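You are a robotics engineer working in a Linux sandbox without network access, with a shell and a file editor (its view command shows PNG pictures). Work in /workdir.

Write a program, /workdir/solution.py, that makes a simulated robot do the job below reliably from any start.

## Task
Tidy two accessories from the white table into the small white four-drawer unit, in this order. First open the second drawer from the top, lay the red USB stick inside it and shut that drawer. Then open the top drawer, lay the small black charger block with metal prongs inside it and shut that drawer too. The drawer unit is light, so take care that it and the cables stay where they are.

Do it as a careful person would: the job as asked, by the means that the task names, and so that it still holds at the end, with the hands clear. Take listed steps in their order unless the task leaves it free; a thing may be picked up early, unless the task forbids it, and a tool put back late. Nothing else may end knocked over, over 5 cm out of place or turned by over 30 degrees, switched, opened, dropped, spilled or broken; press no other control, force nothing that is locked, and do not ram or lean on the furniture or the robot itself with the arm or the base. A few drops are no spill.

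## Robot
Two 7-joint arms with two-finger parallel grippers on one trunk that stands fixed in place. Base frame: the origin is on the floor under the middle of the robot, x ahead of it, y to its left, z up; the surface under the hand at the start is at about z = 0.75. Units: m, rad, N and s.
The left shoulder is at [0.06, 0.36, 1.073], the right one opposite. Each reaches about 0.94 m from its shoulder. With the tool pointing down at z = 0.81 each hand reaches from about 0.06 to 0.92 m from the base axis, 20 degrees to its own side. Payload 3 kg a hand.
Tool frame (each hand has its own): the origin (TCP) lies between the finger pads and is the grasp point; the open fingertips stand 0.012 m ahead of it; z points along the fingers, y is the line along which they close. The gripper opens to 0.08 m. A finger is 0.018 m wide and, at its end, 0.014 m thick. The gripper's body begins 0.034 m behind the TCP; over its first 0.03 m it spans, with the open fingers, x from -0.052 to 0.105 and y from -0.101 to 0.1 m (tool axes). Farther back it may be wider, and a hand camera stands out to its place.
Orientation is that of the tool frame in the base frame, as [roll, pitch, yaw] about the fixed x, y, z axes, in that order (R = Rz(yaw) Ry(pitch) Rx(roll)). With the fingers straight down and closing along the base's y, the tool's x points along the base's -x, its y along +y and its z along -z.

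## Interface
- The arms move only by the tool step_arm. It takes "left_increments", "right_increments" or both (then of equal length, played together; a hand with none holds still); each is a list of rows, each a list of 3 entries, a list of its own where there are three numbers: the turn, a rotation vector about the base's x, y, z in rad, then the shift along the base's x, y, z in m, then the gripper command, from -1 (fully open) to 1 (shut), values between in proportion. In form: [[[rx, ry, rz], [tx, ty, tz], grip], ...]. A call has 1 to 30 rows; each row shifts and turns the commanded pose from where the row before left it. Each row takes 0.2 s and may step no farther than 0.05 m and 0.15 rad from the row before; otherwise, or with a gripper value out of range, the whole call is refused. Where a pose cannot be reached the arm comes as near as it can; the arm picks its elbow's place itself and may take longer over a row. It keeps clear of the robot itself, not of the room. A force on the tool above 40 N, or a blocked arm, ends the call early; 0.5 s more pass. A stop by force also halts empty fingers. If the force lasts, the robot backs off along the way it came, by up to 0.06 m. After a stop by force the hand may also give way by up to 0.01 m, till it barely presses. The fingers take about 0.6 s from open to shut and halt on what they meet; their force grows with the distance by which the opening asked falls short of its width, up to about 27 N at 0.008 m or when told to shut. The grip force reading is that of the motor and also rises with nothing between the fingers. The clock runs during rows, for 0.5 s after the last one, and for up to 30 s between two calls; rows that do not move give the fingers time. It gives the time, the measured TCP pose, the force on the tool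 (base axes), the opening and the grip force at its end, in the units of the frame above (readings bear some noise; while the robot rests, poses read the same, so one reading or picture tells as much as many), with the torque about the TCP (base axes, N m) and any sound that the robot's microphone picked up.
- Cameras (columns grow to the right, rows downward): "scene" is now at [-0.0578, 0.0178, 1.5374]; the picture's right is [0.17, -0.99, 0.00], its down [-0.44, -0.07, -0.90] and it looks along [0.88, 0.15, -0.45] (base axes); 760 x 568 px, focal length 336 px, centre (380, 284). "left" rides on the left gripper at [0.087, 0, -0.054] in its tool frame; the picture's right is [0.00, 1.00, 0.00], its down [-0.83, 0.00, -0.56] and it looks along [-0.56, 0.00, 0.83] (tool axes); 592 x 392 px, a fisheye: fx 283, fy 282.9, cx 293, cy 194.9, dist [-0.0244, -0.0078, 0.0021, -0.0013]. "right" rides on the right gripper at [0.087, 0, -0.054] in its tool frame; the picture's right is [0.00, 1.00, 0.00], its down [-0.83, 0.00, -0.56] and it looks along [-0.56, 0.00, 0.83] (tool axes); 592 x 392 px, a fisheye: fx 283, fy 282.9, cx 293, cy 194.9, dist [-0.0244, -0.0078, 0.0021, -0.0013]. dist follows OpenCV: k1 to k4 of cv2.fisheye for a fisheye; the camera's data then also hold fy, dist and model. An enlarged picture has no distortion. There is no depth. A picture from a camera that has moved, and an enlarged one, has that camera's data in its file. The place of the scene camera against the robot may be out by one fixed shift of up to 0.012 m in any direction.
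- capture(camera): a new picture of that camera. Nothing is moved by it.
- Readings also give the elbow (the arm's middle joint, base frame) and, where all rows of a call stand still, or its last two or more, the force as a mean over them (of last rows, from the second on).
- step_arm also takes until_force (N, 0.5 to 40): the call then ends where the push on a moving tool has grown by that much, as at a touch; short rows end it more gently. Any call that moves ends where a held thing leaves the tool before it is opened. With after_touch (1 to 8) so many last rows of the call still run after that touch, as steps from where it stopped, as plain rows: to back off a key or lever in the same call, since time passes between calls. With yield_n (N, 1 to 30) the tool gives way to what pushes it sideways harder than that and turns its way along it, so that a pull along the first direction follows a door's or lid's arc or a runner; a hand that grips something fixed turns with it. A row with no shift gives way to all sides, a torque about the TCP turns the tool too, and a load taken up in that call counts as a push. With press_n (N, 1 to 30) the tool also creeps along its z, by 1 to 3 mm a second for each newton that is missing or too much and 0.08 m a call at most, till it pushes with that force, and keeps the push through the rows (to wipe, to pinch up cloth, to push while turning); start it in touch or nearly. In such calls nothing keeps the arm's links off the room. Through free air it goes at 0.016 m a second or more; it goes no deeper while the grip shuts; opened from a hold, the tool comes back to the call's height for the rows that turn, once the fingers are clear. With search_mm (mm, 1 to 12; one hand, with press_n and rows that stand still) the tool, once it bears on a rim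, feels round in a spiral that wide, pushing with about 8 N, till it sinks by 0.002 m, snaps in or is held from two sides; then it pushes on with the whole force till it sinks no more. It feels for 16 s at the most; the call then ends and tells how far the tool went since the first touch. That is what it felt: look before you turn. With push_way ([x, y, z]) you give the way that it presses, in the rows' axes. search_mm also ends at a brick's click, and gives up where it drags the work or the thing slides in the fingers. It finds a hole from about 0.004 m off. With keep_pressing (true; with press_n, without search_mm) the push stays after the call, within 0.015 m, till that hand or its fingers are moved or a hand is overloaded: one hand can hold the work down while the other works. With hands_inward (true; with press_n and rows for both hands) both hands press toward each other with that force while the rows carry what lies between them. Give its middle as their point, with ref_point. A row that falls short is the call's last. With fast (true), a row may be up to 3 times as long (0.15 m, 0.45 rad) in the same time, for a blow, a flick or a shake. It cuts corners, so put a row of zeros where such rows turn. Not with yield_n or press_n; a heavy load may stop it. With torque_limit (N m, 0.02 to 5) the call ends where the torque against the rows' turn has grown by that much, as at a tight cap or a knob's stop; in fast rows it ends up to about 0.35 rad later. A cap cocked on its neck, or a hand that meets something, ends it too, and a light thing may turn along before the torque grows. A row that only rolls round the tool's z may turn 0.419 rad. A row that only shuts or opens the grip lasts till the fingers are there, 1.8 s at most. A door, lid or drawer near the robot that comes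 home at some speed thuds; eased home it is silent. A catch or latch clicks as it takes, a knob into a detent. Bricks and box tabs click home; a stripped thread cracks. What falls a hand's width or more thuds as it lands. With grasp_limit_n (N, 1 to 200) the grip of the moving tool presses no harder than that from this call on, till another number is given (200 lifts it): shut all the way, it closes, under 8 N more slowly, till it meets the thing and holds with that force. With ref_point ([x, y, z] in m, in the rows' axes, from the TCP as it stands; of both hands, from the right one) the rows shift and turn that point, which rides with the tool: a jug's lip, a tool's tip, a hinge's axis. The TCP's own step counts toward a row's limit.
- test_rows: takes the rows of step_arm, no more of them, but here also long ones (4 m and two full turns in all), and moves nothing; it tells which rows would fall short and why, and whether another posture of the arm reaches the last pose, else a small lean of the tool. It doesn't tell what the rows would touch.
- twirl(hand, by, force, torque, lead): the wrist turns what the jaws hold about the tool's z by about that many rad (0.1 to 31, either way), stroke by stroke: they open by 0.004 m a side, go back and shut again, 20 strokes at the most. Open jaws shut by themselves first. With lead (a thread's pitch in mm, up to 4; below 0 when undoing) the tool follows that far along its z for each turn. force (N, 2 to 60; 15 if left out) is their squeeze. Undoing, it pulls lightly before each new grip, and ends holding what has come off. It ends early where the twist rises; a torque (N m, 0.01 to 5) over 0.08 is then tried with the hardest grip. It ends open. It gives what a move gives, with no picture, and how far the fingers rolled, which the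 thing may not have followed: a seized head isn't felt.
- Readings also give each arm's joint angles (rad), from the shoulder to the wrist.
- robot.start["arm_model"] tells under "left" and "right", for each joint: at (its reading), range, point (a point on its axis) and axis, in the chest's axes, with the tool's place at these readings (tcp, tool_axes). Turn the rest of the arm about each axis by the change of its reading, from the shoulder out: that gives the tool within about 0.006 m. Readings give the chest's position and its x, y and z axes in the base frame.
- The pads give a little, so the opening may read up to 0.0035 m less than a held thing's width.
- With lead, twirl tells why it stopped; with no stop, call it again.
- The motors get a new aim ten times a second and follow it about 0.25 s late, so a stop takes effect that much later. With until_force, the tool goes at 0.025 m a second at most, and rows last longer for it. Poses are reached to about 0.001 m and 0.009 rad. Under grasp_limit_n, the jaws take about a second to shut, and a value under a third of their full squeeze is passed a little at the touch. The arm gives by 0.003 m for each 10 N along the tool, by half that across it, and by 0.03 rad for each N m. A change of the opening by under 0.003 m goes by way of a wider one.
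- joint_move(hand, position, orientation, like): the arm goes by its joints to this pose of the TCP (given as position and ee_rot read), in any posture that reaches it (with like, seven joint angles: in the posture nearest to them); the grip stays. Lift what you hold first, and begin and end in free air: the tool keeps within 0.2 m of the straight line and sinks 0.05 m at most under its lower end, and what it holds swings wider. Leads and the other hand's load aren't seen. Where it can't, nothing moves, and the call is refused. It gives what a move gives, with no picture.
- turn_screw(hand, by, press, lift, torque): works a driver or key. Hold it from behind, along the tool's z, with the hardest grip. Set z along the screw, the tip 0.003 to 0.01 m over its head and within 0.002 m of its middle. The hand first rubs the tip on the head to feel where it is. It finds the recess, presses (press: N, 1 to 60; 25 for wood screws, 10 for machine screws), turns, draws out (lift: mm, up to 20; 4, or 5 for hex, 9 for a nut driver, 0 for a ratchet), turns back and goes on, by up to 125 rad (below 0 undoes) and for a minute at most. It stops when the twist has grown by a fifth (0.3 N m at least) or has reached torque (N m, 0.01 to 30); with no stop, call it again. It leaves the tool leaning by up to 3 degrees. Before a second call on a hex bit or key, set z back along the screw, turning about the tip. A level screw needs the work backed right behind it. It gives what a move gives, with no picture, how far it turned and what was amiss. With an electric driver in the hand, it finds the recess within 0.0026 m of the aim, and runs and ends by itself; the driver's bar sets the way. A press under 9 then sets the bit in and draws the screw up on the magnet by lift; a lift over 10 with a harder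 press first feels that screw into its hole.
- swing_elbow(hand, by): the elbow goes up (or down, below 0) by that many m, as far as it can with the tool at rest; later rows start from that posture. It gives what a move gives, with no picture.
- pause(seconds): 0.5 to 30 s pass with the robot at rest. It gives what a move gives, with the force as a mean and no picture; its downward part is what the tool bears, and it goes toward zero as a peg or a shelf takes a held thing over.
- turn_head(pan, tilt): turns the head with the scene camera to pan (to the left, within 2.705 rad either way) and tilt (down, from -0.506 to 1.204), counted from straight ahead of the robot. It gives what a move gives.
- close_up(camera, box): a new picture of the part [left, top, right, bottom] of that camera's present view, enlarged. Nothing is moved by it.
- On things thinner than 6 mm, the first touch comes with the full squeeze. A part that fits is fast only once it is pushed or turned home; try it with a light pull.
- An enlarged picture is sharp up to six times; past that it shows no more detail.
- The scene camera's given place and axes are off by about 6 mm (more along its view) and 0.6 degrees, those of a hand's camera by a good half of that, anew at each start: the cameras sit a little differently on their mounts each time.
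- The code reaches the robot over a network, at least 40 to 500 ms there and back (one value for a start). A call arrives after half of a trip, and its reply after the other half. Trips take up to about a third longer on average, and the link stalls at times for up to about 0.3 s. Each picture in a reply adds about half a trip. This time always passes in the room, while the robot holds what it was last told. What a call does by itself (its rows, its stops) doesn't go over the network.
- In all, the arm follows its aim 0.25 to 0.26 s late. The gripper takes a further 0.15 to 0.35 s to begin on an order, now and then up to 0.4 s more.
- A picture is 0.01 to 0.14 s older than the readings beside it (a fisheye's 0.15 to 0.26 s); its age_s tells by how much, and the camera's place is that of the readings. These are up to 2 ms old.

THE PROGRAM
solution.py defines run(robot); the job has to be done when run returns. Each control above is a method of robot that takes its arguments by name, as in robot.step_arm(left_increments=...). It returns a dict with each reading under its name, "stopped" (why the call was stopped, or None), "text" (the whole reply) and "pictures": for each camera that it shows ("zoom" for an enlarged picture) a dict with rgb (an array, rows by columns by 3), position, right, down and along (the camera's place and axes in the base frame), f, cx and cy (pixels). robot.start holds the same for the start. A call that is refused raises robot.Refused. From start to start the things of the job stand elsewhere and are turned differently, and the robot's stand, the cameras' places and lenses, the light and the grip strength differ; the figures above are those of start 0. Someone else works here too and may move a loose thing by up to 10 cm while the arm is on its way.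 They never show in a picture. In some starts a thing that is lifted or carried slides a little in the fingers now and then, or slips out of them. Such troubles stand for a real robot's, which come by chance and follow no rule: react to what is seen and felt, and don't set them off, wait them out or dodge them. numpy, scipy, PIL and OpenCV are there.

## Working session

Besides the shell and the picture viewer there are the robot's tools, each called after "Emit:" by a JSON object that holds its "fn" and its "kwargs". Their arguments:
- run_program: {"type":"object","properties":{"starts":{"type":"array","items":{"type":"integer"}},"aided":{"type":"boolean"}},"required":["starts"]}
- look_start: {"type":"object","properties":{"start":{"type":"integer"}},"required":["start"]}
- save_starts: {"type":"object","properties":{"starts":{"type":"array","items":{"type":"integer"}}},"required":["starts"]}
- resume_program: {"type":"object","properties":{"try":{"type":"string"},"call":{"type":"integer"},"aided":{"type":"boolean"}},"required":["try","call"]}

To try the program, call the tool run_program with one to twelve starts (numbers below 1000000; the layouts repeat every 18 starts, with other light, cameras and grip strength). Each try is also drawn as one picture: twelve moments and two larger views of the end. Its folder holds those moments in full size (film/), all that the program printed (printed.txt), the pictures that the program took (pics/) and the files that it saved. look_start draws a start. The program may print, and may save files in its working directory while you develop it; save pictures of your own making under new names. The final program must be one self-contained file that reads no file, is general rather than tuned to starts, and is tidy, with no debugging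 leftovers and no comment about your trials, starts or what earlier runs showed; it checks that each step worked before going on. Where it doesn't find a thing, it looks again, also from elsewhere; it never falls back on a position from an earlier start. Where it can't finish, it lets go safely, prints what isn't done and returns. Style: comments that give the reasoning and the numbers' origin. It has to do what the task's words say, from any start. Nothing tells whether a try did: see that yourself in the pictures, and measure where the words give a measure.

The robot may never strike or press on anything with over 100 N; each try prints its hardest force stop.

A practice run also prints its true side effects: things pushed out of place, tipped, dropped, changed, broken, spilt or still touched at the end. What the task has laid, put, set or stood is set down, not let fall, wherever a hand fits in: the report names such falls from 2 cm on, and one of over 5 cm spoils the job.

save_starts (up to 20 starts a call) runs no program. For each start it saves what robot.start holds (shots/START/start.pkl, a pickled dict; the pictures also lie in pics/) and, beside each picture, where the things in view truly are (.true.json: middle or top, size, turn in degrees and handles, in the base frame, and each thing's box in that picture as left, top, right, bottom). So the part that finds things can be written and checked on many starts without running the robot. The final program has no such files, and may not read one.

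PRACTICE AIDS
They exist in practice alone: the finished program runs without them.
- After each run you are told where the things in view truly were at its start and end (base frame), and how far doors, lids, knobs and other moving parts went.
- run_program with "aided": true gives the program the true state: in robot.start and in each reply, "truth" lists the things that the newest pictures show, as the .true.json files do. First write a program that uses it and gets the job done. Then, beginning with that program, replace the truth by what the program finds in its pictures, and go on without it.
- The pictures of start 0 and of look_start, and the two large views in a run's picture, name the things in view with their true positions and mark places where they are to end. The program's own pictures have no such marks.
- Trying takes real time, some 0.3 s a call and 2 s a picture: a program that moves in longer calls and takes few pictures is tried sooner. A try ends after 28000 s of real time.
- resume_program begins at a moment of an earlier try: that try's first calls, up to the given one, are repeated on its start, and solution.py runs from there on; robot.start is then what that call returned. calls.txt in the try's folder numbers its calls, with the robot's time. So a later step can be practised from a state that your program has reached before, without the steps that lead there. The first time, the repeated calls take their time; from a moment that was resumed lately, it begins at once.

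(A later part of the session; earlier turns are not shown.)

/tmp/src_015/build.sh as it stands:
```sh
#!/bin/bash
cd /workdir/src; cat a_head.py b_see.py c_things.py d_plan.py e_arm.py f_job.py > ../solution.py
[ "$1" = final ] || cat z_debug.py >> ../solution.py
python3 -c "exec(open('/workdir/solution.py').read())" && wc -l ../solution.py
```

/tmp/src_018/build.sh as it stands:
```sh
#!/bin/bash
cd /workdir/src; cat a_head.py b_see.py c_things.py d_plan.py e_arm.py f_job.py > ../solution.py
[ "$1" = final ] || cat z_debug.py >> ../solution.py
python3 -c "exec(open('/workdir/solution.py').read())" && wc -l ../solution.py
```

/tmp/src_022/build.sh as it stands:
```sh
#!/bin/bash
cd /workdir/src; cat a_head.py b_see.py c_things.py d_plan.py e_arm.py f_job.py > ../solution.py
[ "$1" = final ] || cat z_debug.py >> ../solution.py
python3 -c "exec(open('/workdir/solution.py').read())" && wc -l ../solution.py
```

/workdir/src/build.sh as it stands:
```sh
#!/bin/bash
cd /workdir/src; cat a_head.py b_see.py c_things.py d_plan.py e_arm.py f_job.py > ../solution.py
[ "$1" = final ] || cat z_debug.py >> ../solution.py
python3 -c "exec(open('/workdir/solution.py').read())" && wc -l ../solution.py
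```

```bash
cd /workdir; cp solution.py /tmp/final_023.py; src/build.sh
```

```text
1349 ../solution.py
```

Emit:
{"fn": "run_program", "kwargs": {"starts": [210], "aided": true}}

```text
start 210: the program ran to its end; ended at 338 s after 121 calls; force stops 0; side effects: none; picture: runs/024_start210/film.png
truly, at the start (base frame, m): second mini drawer middle [0.982, 0.093, 0.874], slid to 0.0 (shut 0.0, open 0.15); usb stick middle [0.891, -0.248, 0.754], turned -121.0 degrees; top mini drawer middle [0.982, 0.093, 0.927], slid to 0.0 (shut 0.0, open 0.15); plug charger middle [0.8, 0.22, 0.762], turned -90.0 degrees; beige cable usb-a plug middle [0.603, -0.162, 0.754], turned 132.0 degrees; grey cable middle [0.589, -0.021, 0.753]; beige cable usb-c plug middle [0.677, -0.147, 0.753], turned -104.0 degrees; ivory cable middle [0.651, -0.053, 0.752]
truly, at the end (base frame, m): second mini drawer middle [0.982, 0.094, 0.874], slid to 0.0 (shut 0.0, open 0.15); usb stick middle [0.938, 0.082, 0.869], turned -179.0 degrees; top mini drawer middle [0.981, 0.094, 0.927], slid to 0.0004 (shut 0.0, open 0.15); plug charger middle [0.96, 0.089, 0.929], turned 1.0 degrees; drawer top [0.977, 0.094, 0.917], turned -90.0 degrees; beige cable middle [0.694, -0.234, 0.753]; thick white cable usb-a plug middle [0.719, -0.231, 0.754], turned -88.0 degrees; thick white cable middle [0.754, -0.216, 0.754]; ivory cable usb-a plug middle [0.739, -0.152, 0.754], turned -106.0 degrees; beige cable usb-c plug middle [0.677, -0.147, 0.753], turned -104.0 degrees; beige cable usb-a plug middle [0.603, -0.162, 0.754], turned 132.0 degrees; thin white cable usb-c plug middle [0.577, 0.158, 0.753], turned 4.0 degrees; thick white cable usb-c plug middle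 [0.697, -0.12, 0.753], turned -42.0 degrees; thin white cable usb-a plug middle [0.761, 0.125, 0.754], turned 177.0 degrees; grey cable usb-a plug middle [0.616, 0.121, 0.754], turned -89.0 degrees; ivory cable usb-c plug middle [0.681, 0.099, 0.753], turned 27.0 degrees
truly, parts that move: second mini drawer slides from 0 (shut) to 150 (open) mm: 0 at the start, 0 to 139 on the way, 0 at the end; top mini drawer slides from 0 (shut) to 150 (open) mm: 0 at the start, 0 to 140.1 on the way, 0.4 at the end; third mini drawer slides from 0 (shut) to 150 (open) mm: 0 at the start, 0 to 0 on the way, 0 at the end; bottom mini drawer slides from 0 (shut) to 150 (open) mm: 0 at the start, 0 to 0 on the way, 0 at the end
The USB stick is in the second drawer, the charger in the top one, and both are shut.
```

```bash
cd /workdir; cat > solution.py <<'E'
def run(robot):
    for o in (robot.start, robot.capture(camera='left'), robot.capture(camera='scene')):
        print(o.get('clock'), [(t['name'], t.get('centre'), t.get('yaw'), t.get('now')) for t in o.get('truth', []) if 'usb stick' in t['name'] or 'mini' in t['name']])
E
```

```text
(no output)
```

Emit:
{"fn": "resume_program", "kwargs": {"try": "023_start210", "call": 62, "aided": true}}

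```text
start 210: the program ran to its end; ended at 166 s after 2 calls; force stops 0; side effects: none; picture: runs/025_start210/film.png
truly, at the start (base frame, m): second mini drawer middle [0.982, 0.093, 0.874], slid to 0.0 (shut 0.0, open 0.15); usb stick middle [0.891, -0.248, 0.754], turned -121.0 degrees; top mini drawer middle [0.982, 0.093, 0.927], slid to 0.0 (shut 0.0, open 0.15); plug charger middle [0.8, 0.22, 0.762], turned -90.0 degrees; beige cable usb-a plug middle [0.603, -0.162, 0.754], turned 132.0 degrees; grey cable middle [0.589, -0.021, 0.753]; beige cable usb-c plug middle [0.677, -0.147, 0.753], turned -104.0 degrees; ivory cable middle [0.651, -0.053, 0.752]
truly, at the end (base frame, m): second mini drawer middle [0.983, 0.093, 0.874], slid to -0.0 (shut 0.0, open 0.15); usb stick middle [1.026, 0.065, 0.869], turned -179.0 degrees; top mini drawer middle [0.983, 0.093, 0.927], slid to 0.0 (shut 0.0, open 0.15); plug charger middle [0.8, 0.22, 0.762], turned -90.0 degrees; thin white cable usb-a plug middle [0.761, 0.125, 0.754], turned 177.0 degrees; grey cable usb-c plug middle [0.727, 0.029, 0.753], turned 131.0 degrees; ivory cable usb-c plug middle [0.681, 0.099, 0.753], turned 27.0 degrees; third mini drawer middle [0.983, 0.093, 0.822], slid to 0.0 (shut 0.0, open 0.15); grey cable usb-a plug middle [0.616, 0.121, 0.754], turned -89.0 degrees; mini drawer unit middle [1.002, 0.093, 0.864], turned -90.0 degrees; thin white cable middle [0.61, 0.107, 0.752]; bottom mini drawer middle [0.983, 0.093, 0.769], slid to 0.0 (shut 0.0, open 0.15); ivory cable middle [0.651, -0.053, 0.752]; thin white cable usb-c plug middle [0.577, 0.158, 0.753], turned 4.0 degrees; grey cable middle [0.589, -0.021, 0.753]; thick white cable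 usb-c plug middle [0.697, -0.12, 0.753], turned -42.0 degrees
truly, parts that move: second mini drawer slides from 0 (shut) to 150 (open) mm: 0 at the start, 0 to 140.3 on the way, -0 at the end; top mini drawer slides from 0 (shut) to 150 (open) mm: 0 at the start, 0 to 0 on the way, 0 at the end; third mini drawer slides from 0 (shut) to 150 (open) mm: 0 at the start, 0 to 0 on the way, 0 at the end; bottom mini drawer slides from 0 (shut) to 150 (open) mm: 0 at the start, 0 to 0 on the way, 0 at the end
164.1 [('second mini drawer', [0.983, 0.093, 0.874], None, -0.0), ('usb stick', [1.026, 0.065, 0.869], -179.0, None), ('top mini drawer', [0.983, 0.093, 0.927], None, 0.0), ('third mini drawer', [0.983, 0.093, 0.822], None, 0.0), ('mini drawer unit', [1.002, 0.093, 0.864], -90.0, None), ('bottom mini drawer', [0.983, 0.093, 0.769], None, 0.0)]
None [('second mini drawer', [0.983, 0.093, 0.874], None, -0.0), ('usb stick', [1.026, 0.065, 0.869], -179.0, None), ('top mini drawer', [0.983, 0.093, 0.927], None, 0.0), ('third mini drawer', [0.983, 0.093, 0.822], None, 0.0), ('mini drawer unit', [1.002, 0.093, 0.864], -90.0, None), ('bottom mini drawer', [0.983, 0.093, 0.769], None, 0.0)]
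None [('second mini drawer', [0.983, 0.093, 0.874], None, -0.0), ('usb stick', [1.026, 0.065, 0.869], -179.0, None), ('top mini drawer', [0.983, 0.093, 0.927], None, 0.0), ('third mini drawer', [0.983, 0.093, 0.822], None, 0.0), ('mini drawer unit', [1.002, 0.093, 0.864], -90.0, None), ('bottom mini drawer', [0.983, 0.093, 0.769], None, 0.0)]
```

Emit:
{"fn": "resume_program", "kwargs": {"try": "023_start210", "call": 55, "aided": true}}

```text
start 210: the program ran to its end; ended at 150 s after 2 calls; force stops 0; side effects: none; picture: runs/026_start210/film.png
truly, at the start (base frame, m): second mini drawer middle [0.982, 0.093, 0.874], slid to 0.0 (shut 0.0, open 0.15); usb stick middle [0.891, -0.248, 0.754], turned -121.0 degrees; top mini drawer middle [0.982, 0.093, 0.927], slid to 0.0 (shut 0.0, open 0.15); plug charger middle [0.8, 0.22, 0.762], turned -90.0 degrees; beige cable usb-a plug middle [0.603, -0.162, 0.754], turned 132.0 degrees; grey cable middle [0.589, -0.021, 0.753]; beige cable usb-c plug middle [0.677, -0.147, 0.753], turned -104.0 degrees; ivory cable middle [0.651, -0.053, 0.752]
truly, at the end (base frame, m): second mini drawer middle [0.841, 0.094, 0.874], slid to 0.1402 (shut 0.0, open 0.15); usb stick middle [0.803, 0.081, 0.869], turned -179.0 degrees; drawer top [0.837, 0.094, 0.865], turned -90.0 degrees; top mini drawer middle [0.982, 0.094, 0.927], slid to 0.0 (shut 0.0, open 0.15); plug charger middle [0.8, 0.22, 0.762], turned -90.0 degrees; drawer top [0.978, 0.094, 0.917], turned -90.0 degrees; ivory cable usb-c plug middle [0.681, 0.099, 0.753], turned 27.0 degrees; thin white cable usb-a plug middle [0.761, 0.125, 0.754], turned 177.0 degrees; grey cable usb-c plug middle [0.727, 0.029, 0.753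], turned 131.0 degrees; grey cable usb-a plug middle [0.616, 0.121, 0.754], turned -89.0 degrees; thin white cable middle [0.61, 0.107, 0.752]; thin white cable usb-c plug middle [0.577, 0.158, 0.753], turned 4.0 degrees; ivory cable middle [0.651, -0.053, 0.752]; grey cable middle [0.589, -0.021, 0.753]; thick white cable usb-c plug middle [0.697, -0.12, 0.753], turned -42.0 degrees; third mini drawer middle [0.982, 0.094, 0.822], slid to 0.0 (shut 0.0, open 0.15)
truly, parts that move: second mini drawer slides from 0 (shut) to 150 (open) mm: 0 at the start, 0 to 140.3 on the way, 140.2 at the end; top mini drawer slides from 0 (shut) to 150 (open) mm: 0 at the start, 0 to 0 on the way, 0 at the end; third mini drawer slides from 0 (shut) to 150 (open) mm: 0 at the start, 0 to 0 on the way, 0 at the end; bottom mini drawer slides from 0 (shut) to 150 (open) mm: 0 at the start, 0 to 0 on the way, 0 at the end
148.4 [('second mini drawer', [0.841, 0.094, 0.874], None, 0.1402), ('usb stick', [0.803, 0.081, 0.869], -179.0, None), ('top mini drawer', [0.982, 0.094, 0.927], None, 0.0), ('third mini drawer', [0.982, 0.094, 0.822], None, 0.0)]
None [('second mini drawer', [0.841, 0.094, 0.874], None, 0.1402), ('usb stick', [0.803, 0.081, 0.869], -179.0, None), ('top mini drawer', [0.982, 0.094, 0.927], None, 0.0), ('third mini drawer', [0.982, 0.094, 0.822], None, 0.0)]
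None [('second mini drawer', [0.841, 0.094, 0.874], None, 0.1402), ('usb stick', [0.803, 0.081, 0.869], -179.0, None), ('top mini drawer', [0.982, 0.094, 0.927], None, 0.0), ('third mini drawer', [0.982, 0.094, 0.822], None, 0.0)]
```

Emit:
{"fn": "resume_program", "kwargs": {"try": "023_start210", "call": 57, "aided": true}}

```text
start 210: the program ran to its end; ended at 155 s after 2 calls; force stops 0; side effects: none; picture: runs/027_start210/film.png
truly, at the start (base frame, m): second mini drawer middle [0.982, 0.093, 0.874], slid to 0.0 (shut 0.0, open 0.15); usb stick middle [0.891, -0.248, 0.754], turned -121.0 degrees; top mini drawer middle [0.982, 0.093, 0.927], slid to 0.0 (shut 0.0, open 0.15); plug charger middle [0.8, 0.22, 0.762], turned -90.0 degrees; beige cable usb-a plug middle [0.603, -0.162, 0.754], turned 132.0 degrees; grey cable middle [0.589, -0.021, 0.753]; beige cable usb-c plug middle [0.677, -0.147, 0.753], turned -104.0 degrees; ivory cable middle [0.651, -0.053, 0.752]
truly, at the end (base frame, m): second mini drawer middle [0.971, 0.093, 0.874], slid to 0.0111 (shut 0.0, open 0.15); usb stick middle [1.014, 0.065, 0.869], turned -179.0 degrees; top mini drawer middle [0.982, 0.093, 0.927], slid to 0.0 (shut 0.0, open 0.15); plug charger middle [0.8, 0.22, 0.762], turned -90.0 degrees; drawer top [0.978, 0.093, 0.917], turned -90.0 degrees; third mini drawer middle [0.982, 0.093, 0.822], slid to 0.0 (shut 0.0, open 0.15); mini drawer unit middle [1.001, 0.093, 0.864], turned -90.0 degrees; thin white cable usb-a plug middle [0.761, 0.125, 0.754], turned 177.0 degrees; bottom mini drawer middle [0.982, 0.093, 0.769], slid to 0.0 (shut 0.0, open 0.15); grey cable usb-c plug middle [0.727, 0.029, 0.753], turned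 131.0 degrees; ivory cable usb-c plug middle [0.681, 0.099, 0.753], turned 27.0 degrees; grey cable usb-a plug middle [0.616, 0.121, 0.754], turned -89.0 degrees; thin white cable middle [0.61, 0.107, 0.752]; ivory cable middle [0.651, -0.053, 0.752]; thick white cable usb-c plug middle [0.697, -0.12, 0.753], turned -42.0 degrees; ivory cable usb-a plug middle [0.739, -0.152, 0.754], turned -106.0 degrees
truly, parts that move: second mini drawer slides from 0 (shut) to 150 (open) mm: 0 at the start, 0 to 140.2 on the way, 11.1 at the end; top mini drawer slides from 0 (shut) to 150 (open) mm: 0 at the start, 0 to 0 on the way, 0 at the end; third mini drawer slides from 0 (shut) to 150 (open) mm: 0 at the start, 0 to 0 on the way, 0 at the end; bottom mini drawer slides from 0 (shut) to 150 (open) mm: 0 at the start, 0 to 0 on the way, 0 at the end
153.6 [('second mini drawer', [0.971, 0.093, 0.874], None, 0.0111), ('usb stick', [1.014, 0.065, 0.869], -179.0, None), ('top mini drawer', [0.982, 0.093, 0.927], None, 0.0), ('third mini drawer', [0.982, 0.093, 0.822], None, 0.0), ('mini drawer unit', [1.001, 0.093, 0.864], -90.0, None), ('bottom mini drawer', [0.982, 0.093, 0.769], None, 0.0)]
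None [('second mini drawer', [0.971, 0.093, 0.874], None, 0.0111), ('usb stick', [1.014, 0.065, 0.869], -179.0, None), ('top mini drawer', [0.982, 0.093, 0.927], None, 0.0), ('third mini drawer', [0.982, 0.093, 0.822], None, 0.0), ('mini drawer unit', [1.001, 0.093, 0.864], -90.0, None), ('bottom mini drawer', [0.982, 0.093, 0.769], None, 0.0)]
None [('second mini drawer', [0.971, 0.093, 0.874], None, 0.0111), ('usb stick', [1.014, 0.065, 0.869], -179.0, None), ('top mini drawer', [0.982, 0.093, 0.927], None, 0.0), ('third mini drawer', [0.982, 0.093, 0.822], None, 0.0), ('mini drawer unit', [1.001, 0.093, 0.864], -90.0, None), ('bottom mini drawer', [0.982, 0.093, 0.769], None, 0.0)]
```

Emit:
{"fn": "resume_program", "kwargs": {"try": "023_start210", "call": 56, "aided": true}}

```text
start 210: the program ran to its end; ended at 151 s after 2 calls; force stops 0; side effects: none; picture: runs/028_start210/film.png
truly, at the start (base frame, m): second mini drawer middle [0.982, 0.093, 0.874], slid to 0.0 (shut 0.0, open 0.15); usb stick middle [0.891, -0.248, 0.754], turned -121.0 degrees; top mini drawer middle [0.982, 0.093, 0.927], slid to 0.0 (shut 0.0, open 0.15); plug charger middle [0.8, 0.22, 0.762], turned -90.0 degrees; beige cable usb-a plug middle [0.603, -0.162, 0.754], turned 132.0 degrees; grey cable middle [0.589, -0.021, 0.753]; beige cable usb-c plug middle [0.677, -0.147, 0.753], turned -104.0 degrees; ivory cable middle [0.651, -0.053, 0.752]
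truly, at the end (base frame, m): second mini drawer middle [0.846, 0.094, 0.874], slid to 0.1355 (shut 0.0, open 0.15); usb stick middle [0.891, 0.066, 0.869], turned -179.0 degrees; drawer top [0.842, 0.094, 0.865], turned -90.0 degrees; top mini drawer middle [0.982, 0.094, 0.927], slid to 0.0 (shut 0.0, open 0.15); plug charger middle [0.8, 0.22, 0.762], turned -90.0 degrees; thin white cable usb-a plug middle [0.761, 0.125, 0.754], turned 177.0 degrees; ivory cable usb-c plug middle [0.681, 0.099, 0.753], turned 27.0 degrees; grey cable usb-c plug middle [0.727, 0.029, 0.753], turned 131.0 degrees; grey cable usb-a plug middle [0.616, 0.121, 0.754], turned -89.0 degrees; thin white cable middle [0.61, 0.107, 0.752]; thin white cable usb-c plug middle [0.577, 0.158, 0.753], turned 4.0 degrees; ivory cable middle [0.651, -0.053, 0.752]; grey cable middle [0.589, -0.021, 0.753]; thick white cable usb-c plug middle [0.697, -0.12, 0.753], turned -42.0 degrees; third mini drawer middle [0.982, 0.094, 0.822], slid to 0.0 (shut 0.0, open 0.15); bottom mini drawer middle [0.982, 0.094, 0.769], slid to 0.0 (shut 0.0, open 0.15)
truly, parts that move: second mini drawer slides from 0 (shut) to 150 (open) mm: 0 at the start, 0 to 140.2 on the way, 135.5 at the end; top mini drawer slides from 0 (shut) to 150 (open) mm: 0 at the start, 0 to 0 on the way, 0 at the end; third mini drawer slides from 0 (shut) to 150 (open) mm: 0 at the start, 0 to 0 on the way, 0 at the end; bottom mini drawer slides from 0 (shut) to 150 (open) mm: 0 at the start, 0 to 0 on the way, 0 at the end
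149.9 [('second mini drawer', [0.846, 0.094, 0.874], None, 0.1355), ('usb stick', [0.89, 0.066, 0.869], -179.0, None), ('top mini drawer', [0.982, 0.094, 0.927], None, 0.0), ('third mini drawer', [0.982, 0.094, 0.822], None, 0.0), ('bottom mini drawer', [0.982, 0.094, 0.769], None, 0.0), ('mini drawer unit', [1.001, 0.093, 0.864], -90.0, None)]
None [('second mini drawer', [0.846, 0.094, 0.874], None, 0.1355), ('usb stick', [0.891, 0.066, 0.869], -179.0, None), ('top mini drawer', [0.982, 0.094, 0.927], None, 0.0), ('third mini drawer', [0.982, 0.094, 0.822], None, 0.0), ('bottom mini drawer', [0.982, 0.094, 0.769], None, 0.0), ('mini drawer unit', [1.001, 0.093, 0.864], -90.0, None)]
None [('second mini drawer', [0.846, 0.094, 0.874], None, 0.1355), ('usb stick', [0.891, 0.066, 0.869], -179.0, None), ('top mini drawer', [0.982, 0.094, 0.927], None, 0.0), ('third mini drawer', [0.982, 0.094, 0.822], None, 0.0), ('bottom mini drawer', [0.982, 0.094, 0.769], None, 0.0), ('mini drawer unit', [1.001, 0.093, 0.864], -90.0, None)]
```

```bash
cd /workdir; src/build.sh final; cmp solution.py /tmp/final_023.py && echo identical
```

```text
1274 ../solution.py
identical
```

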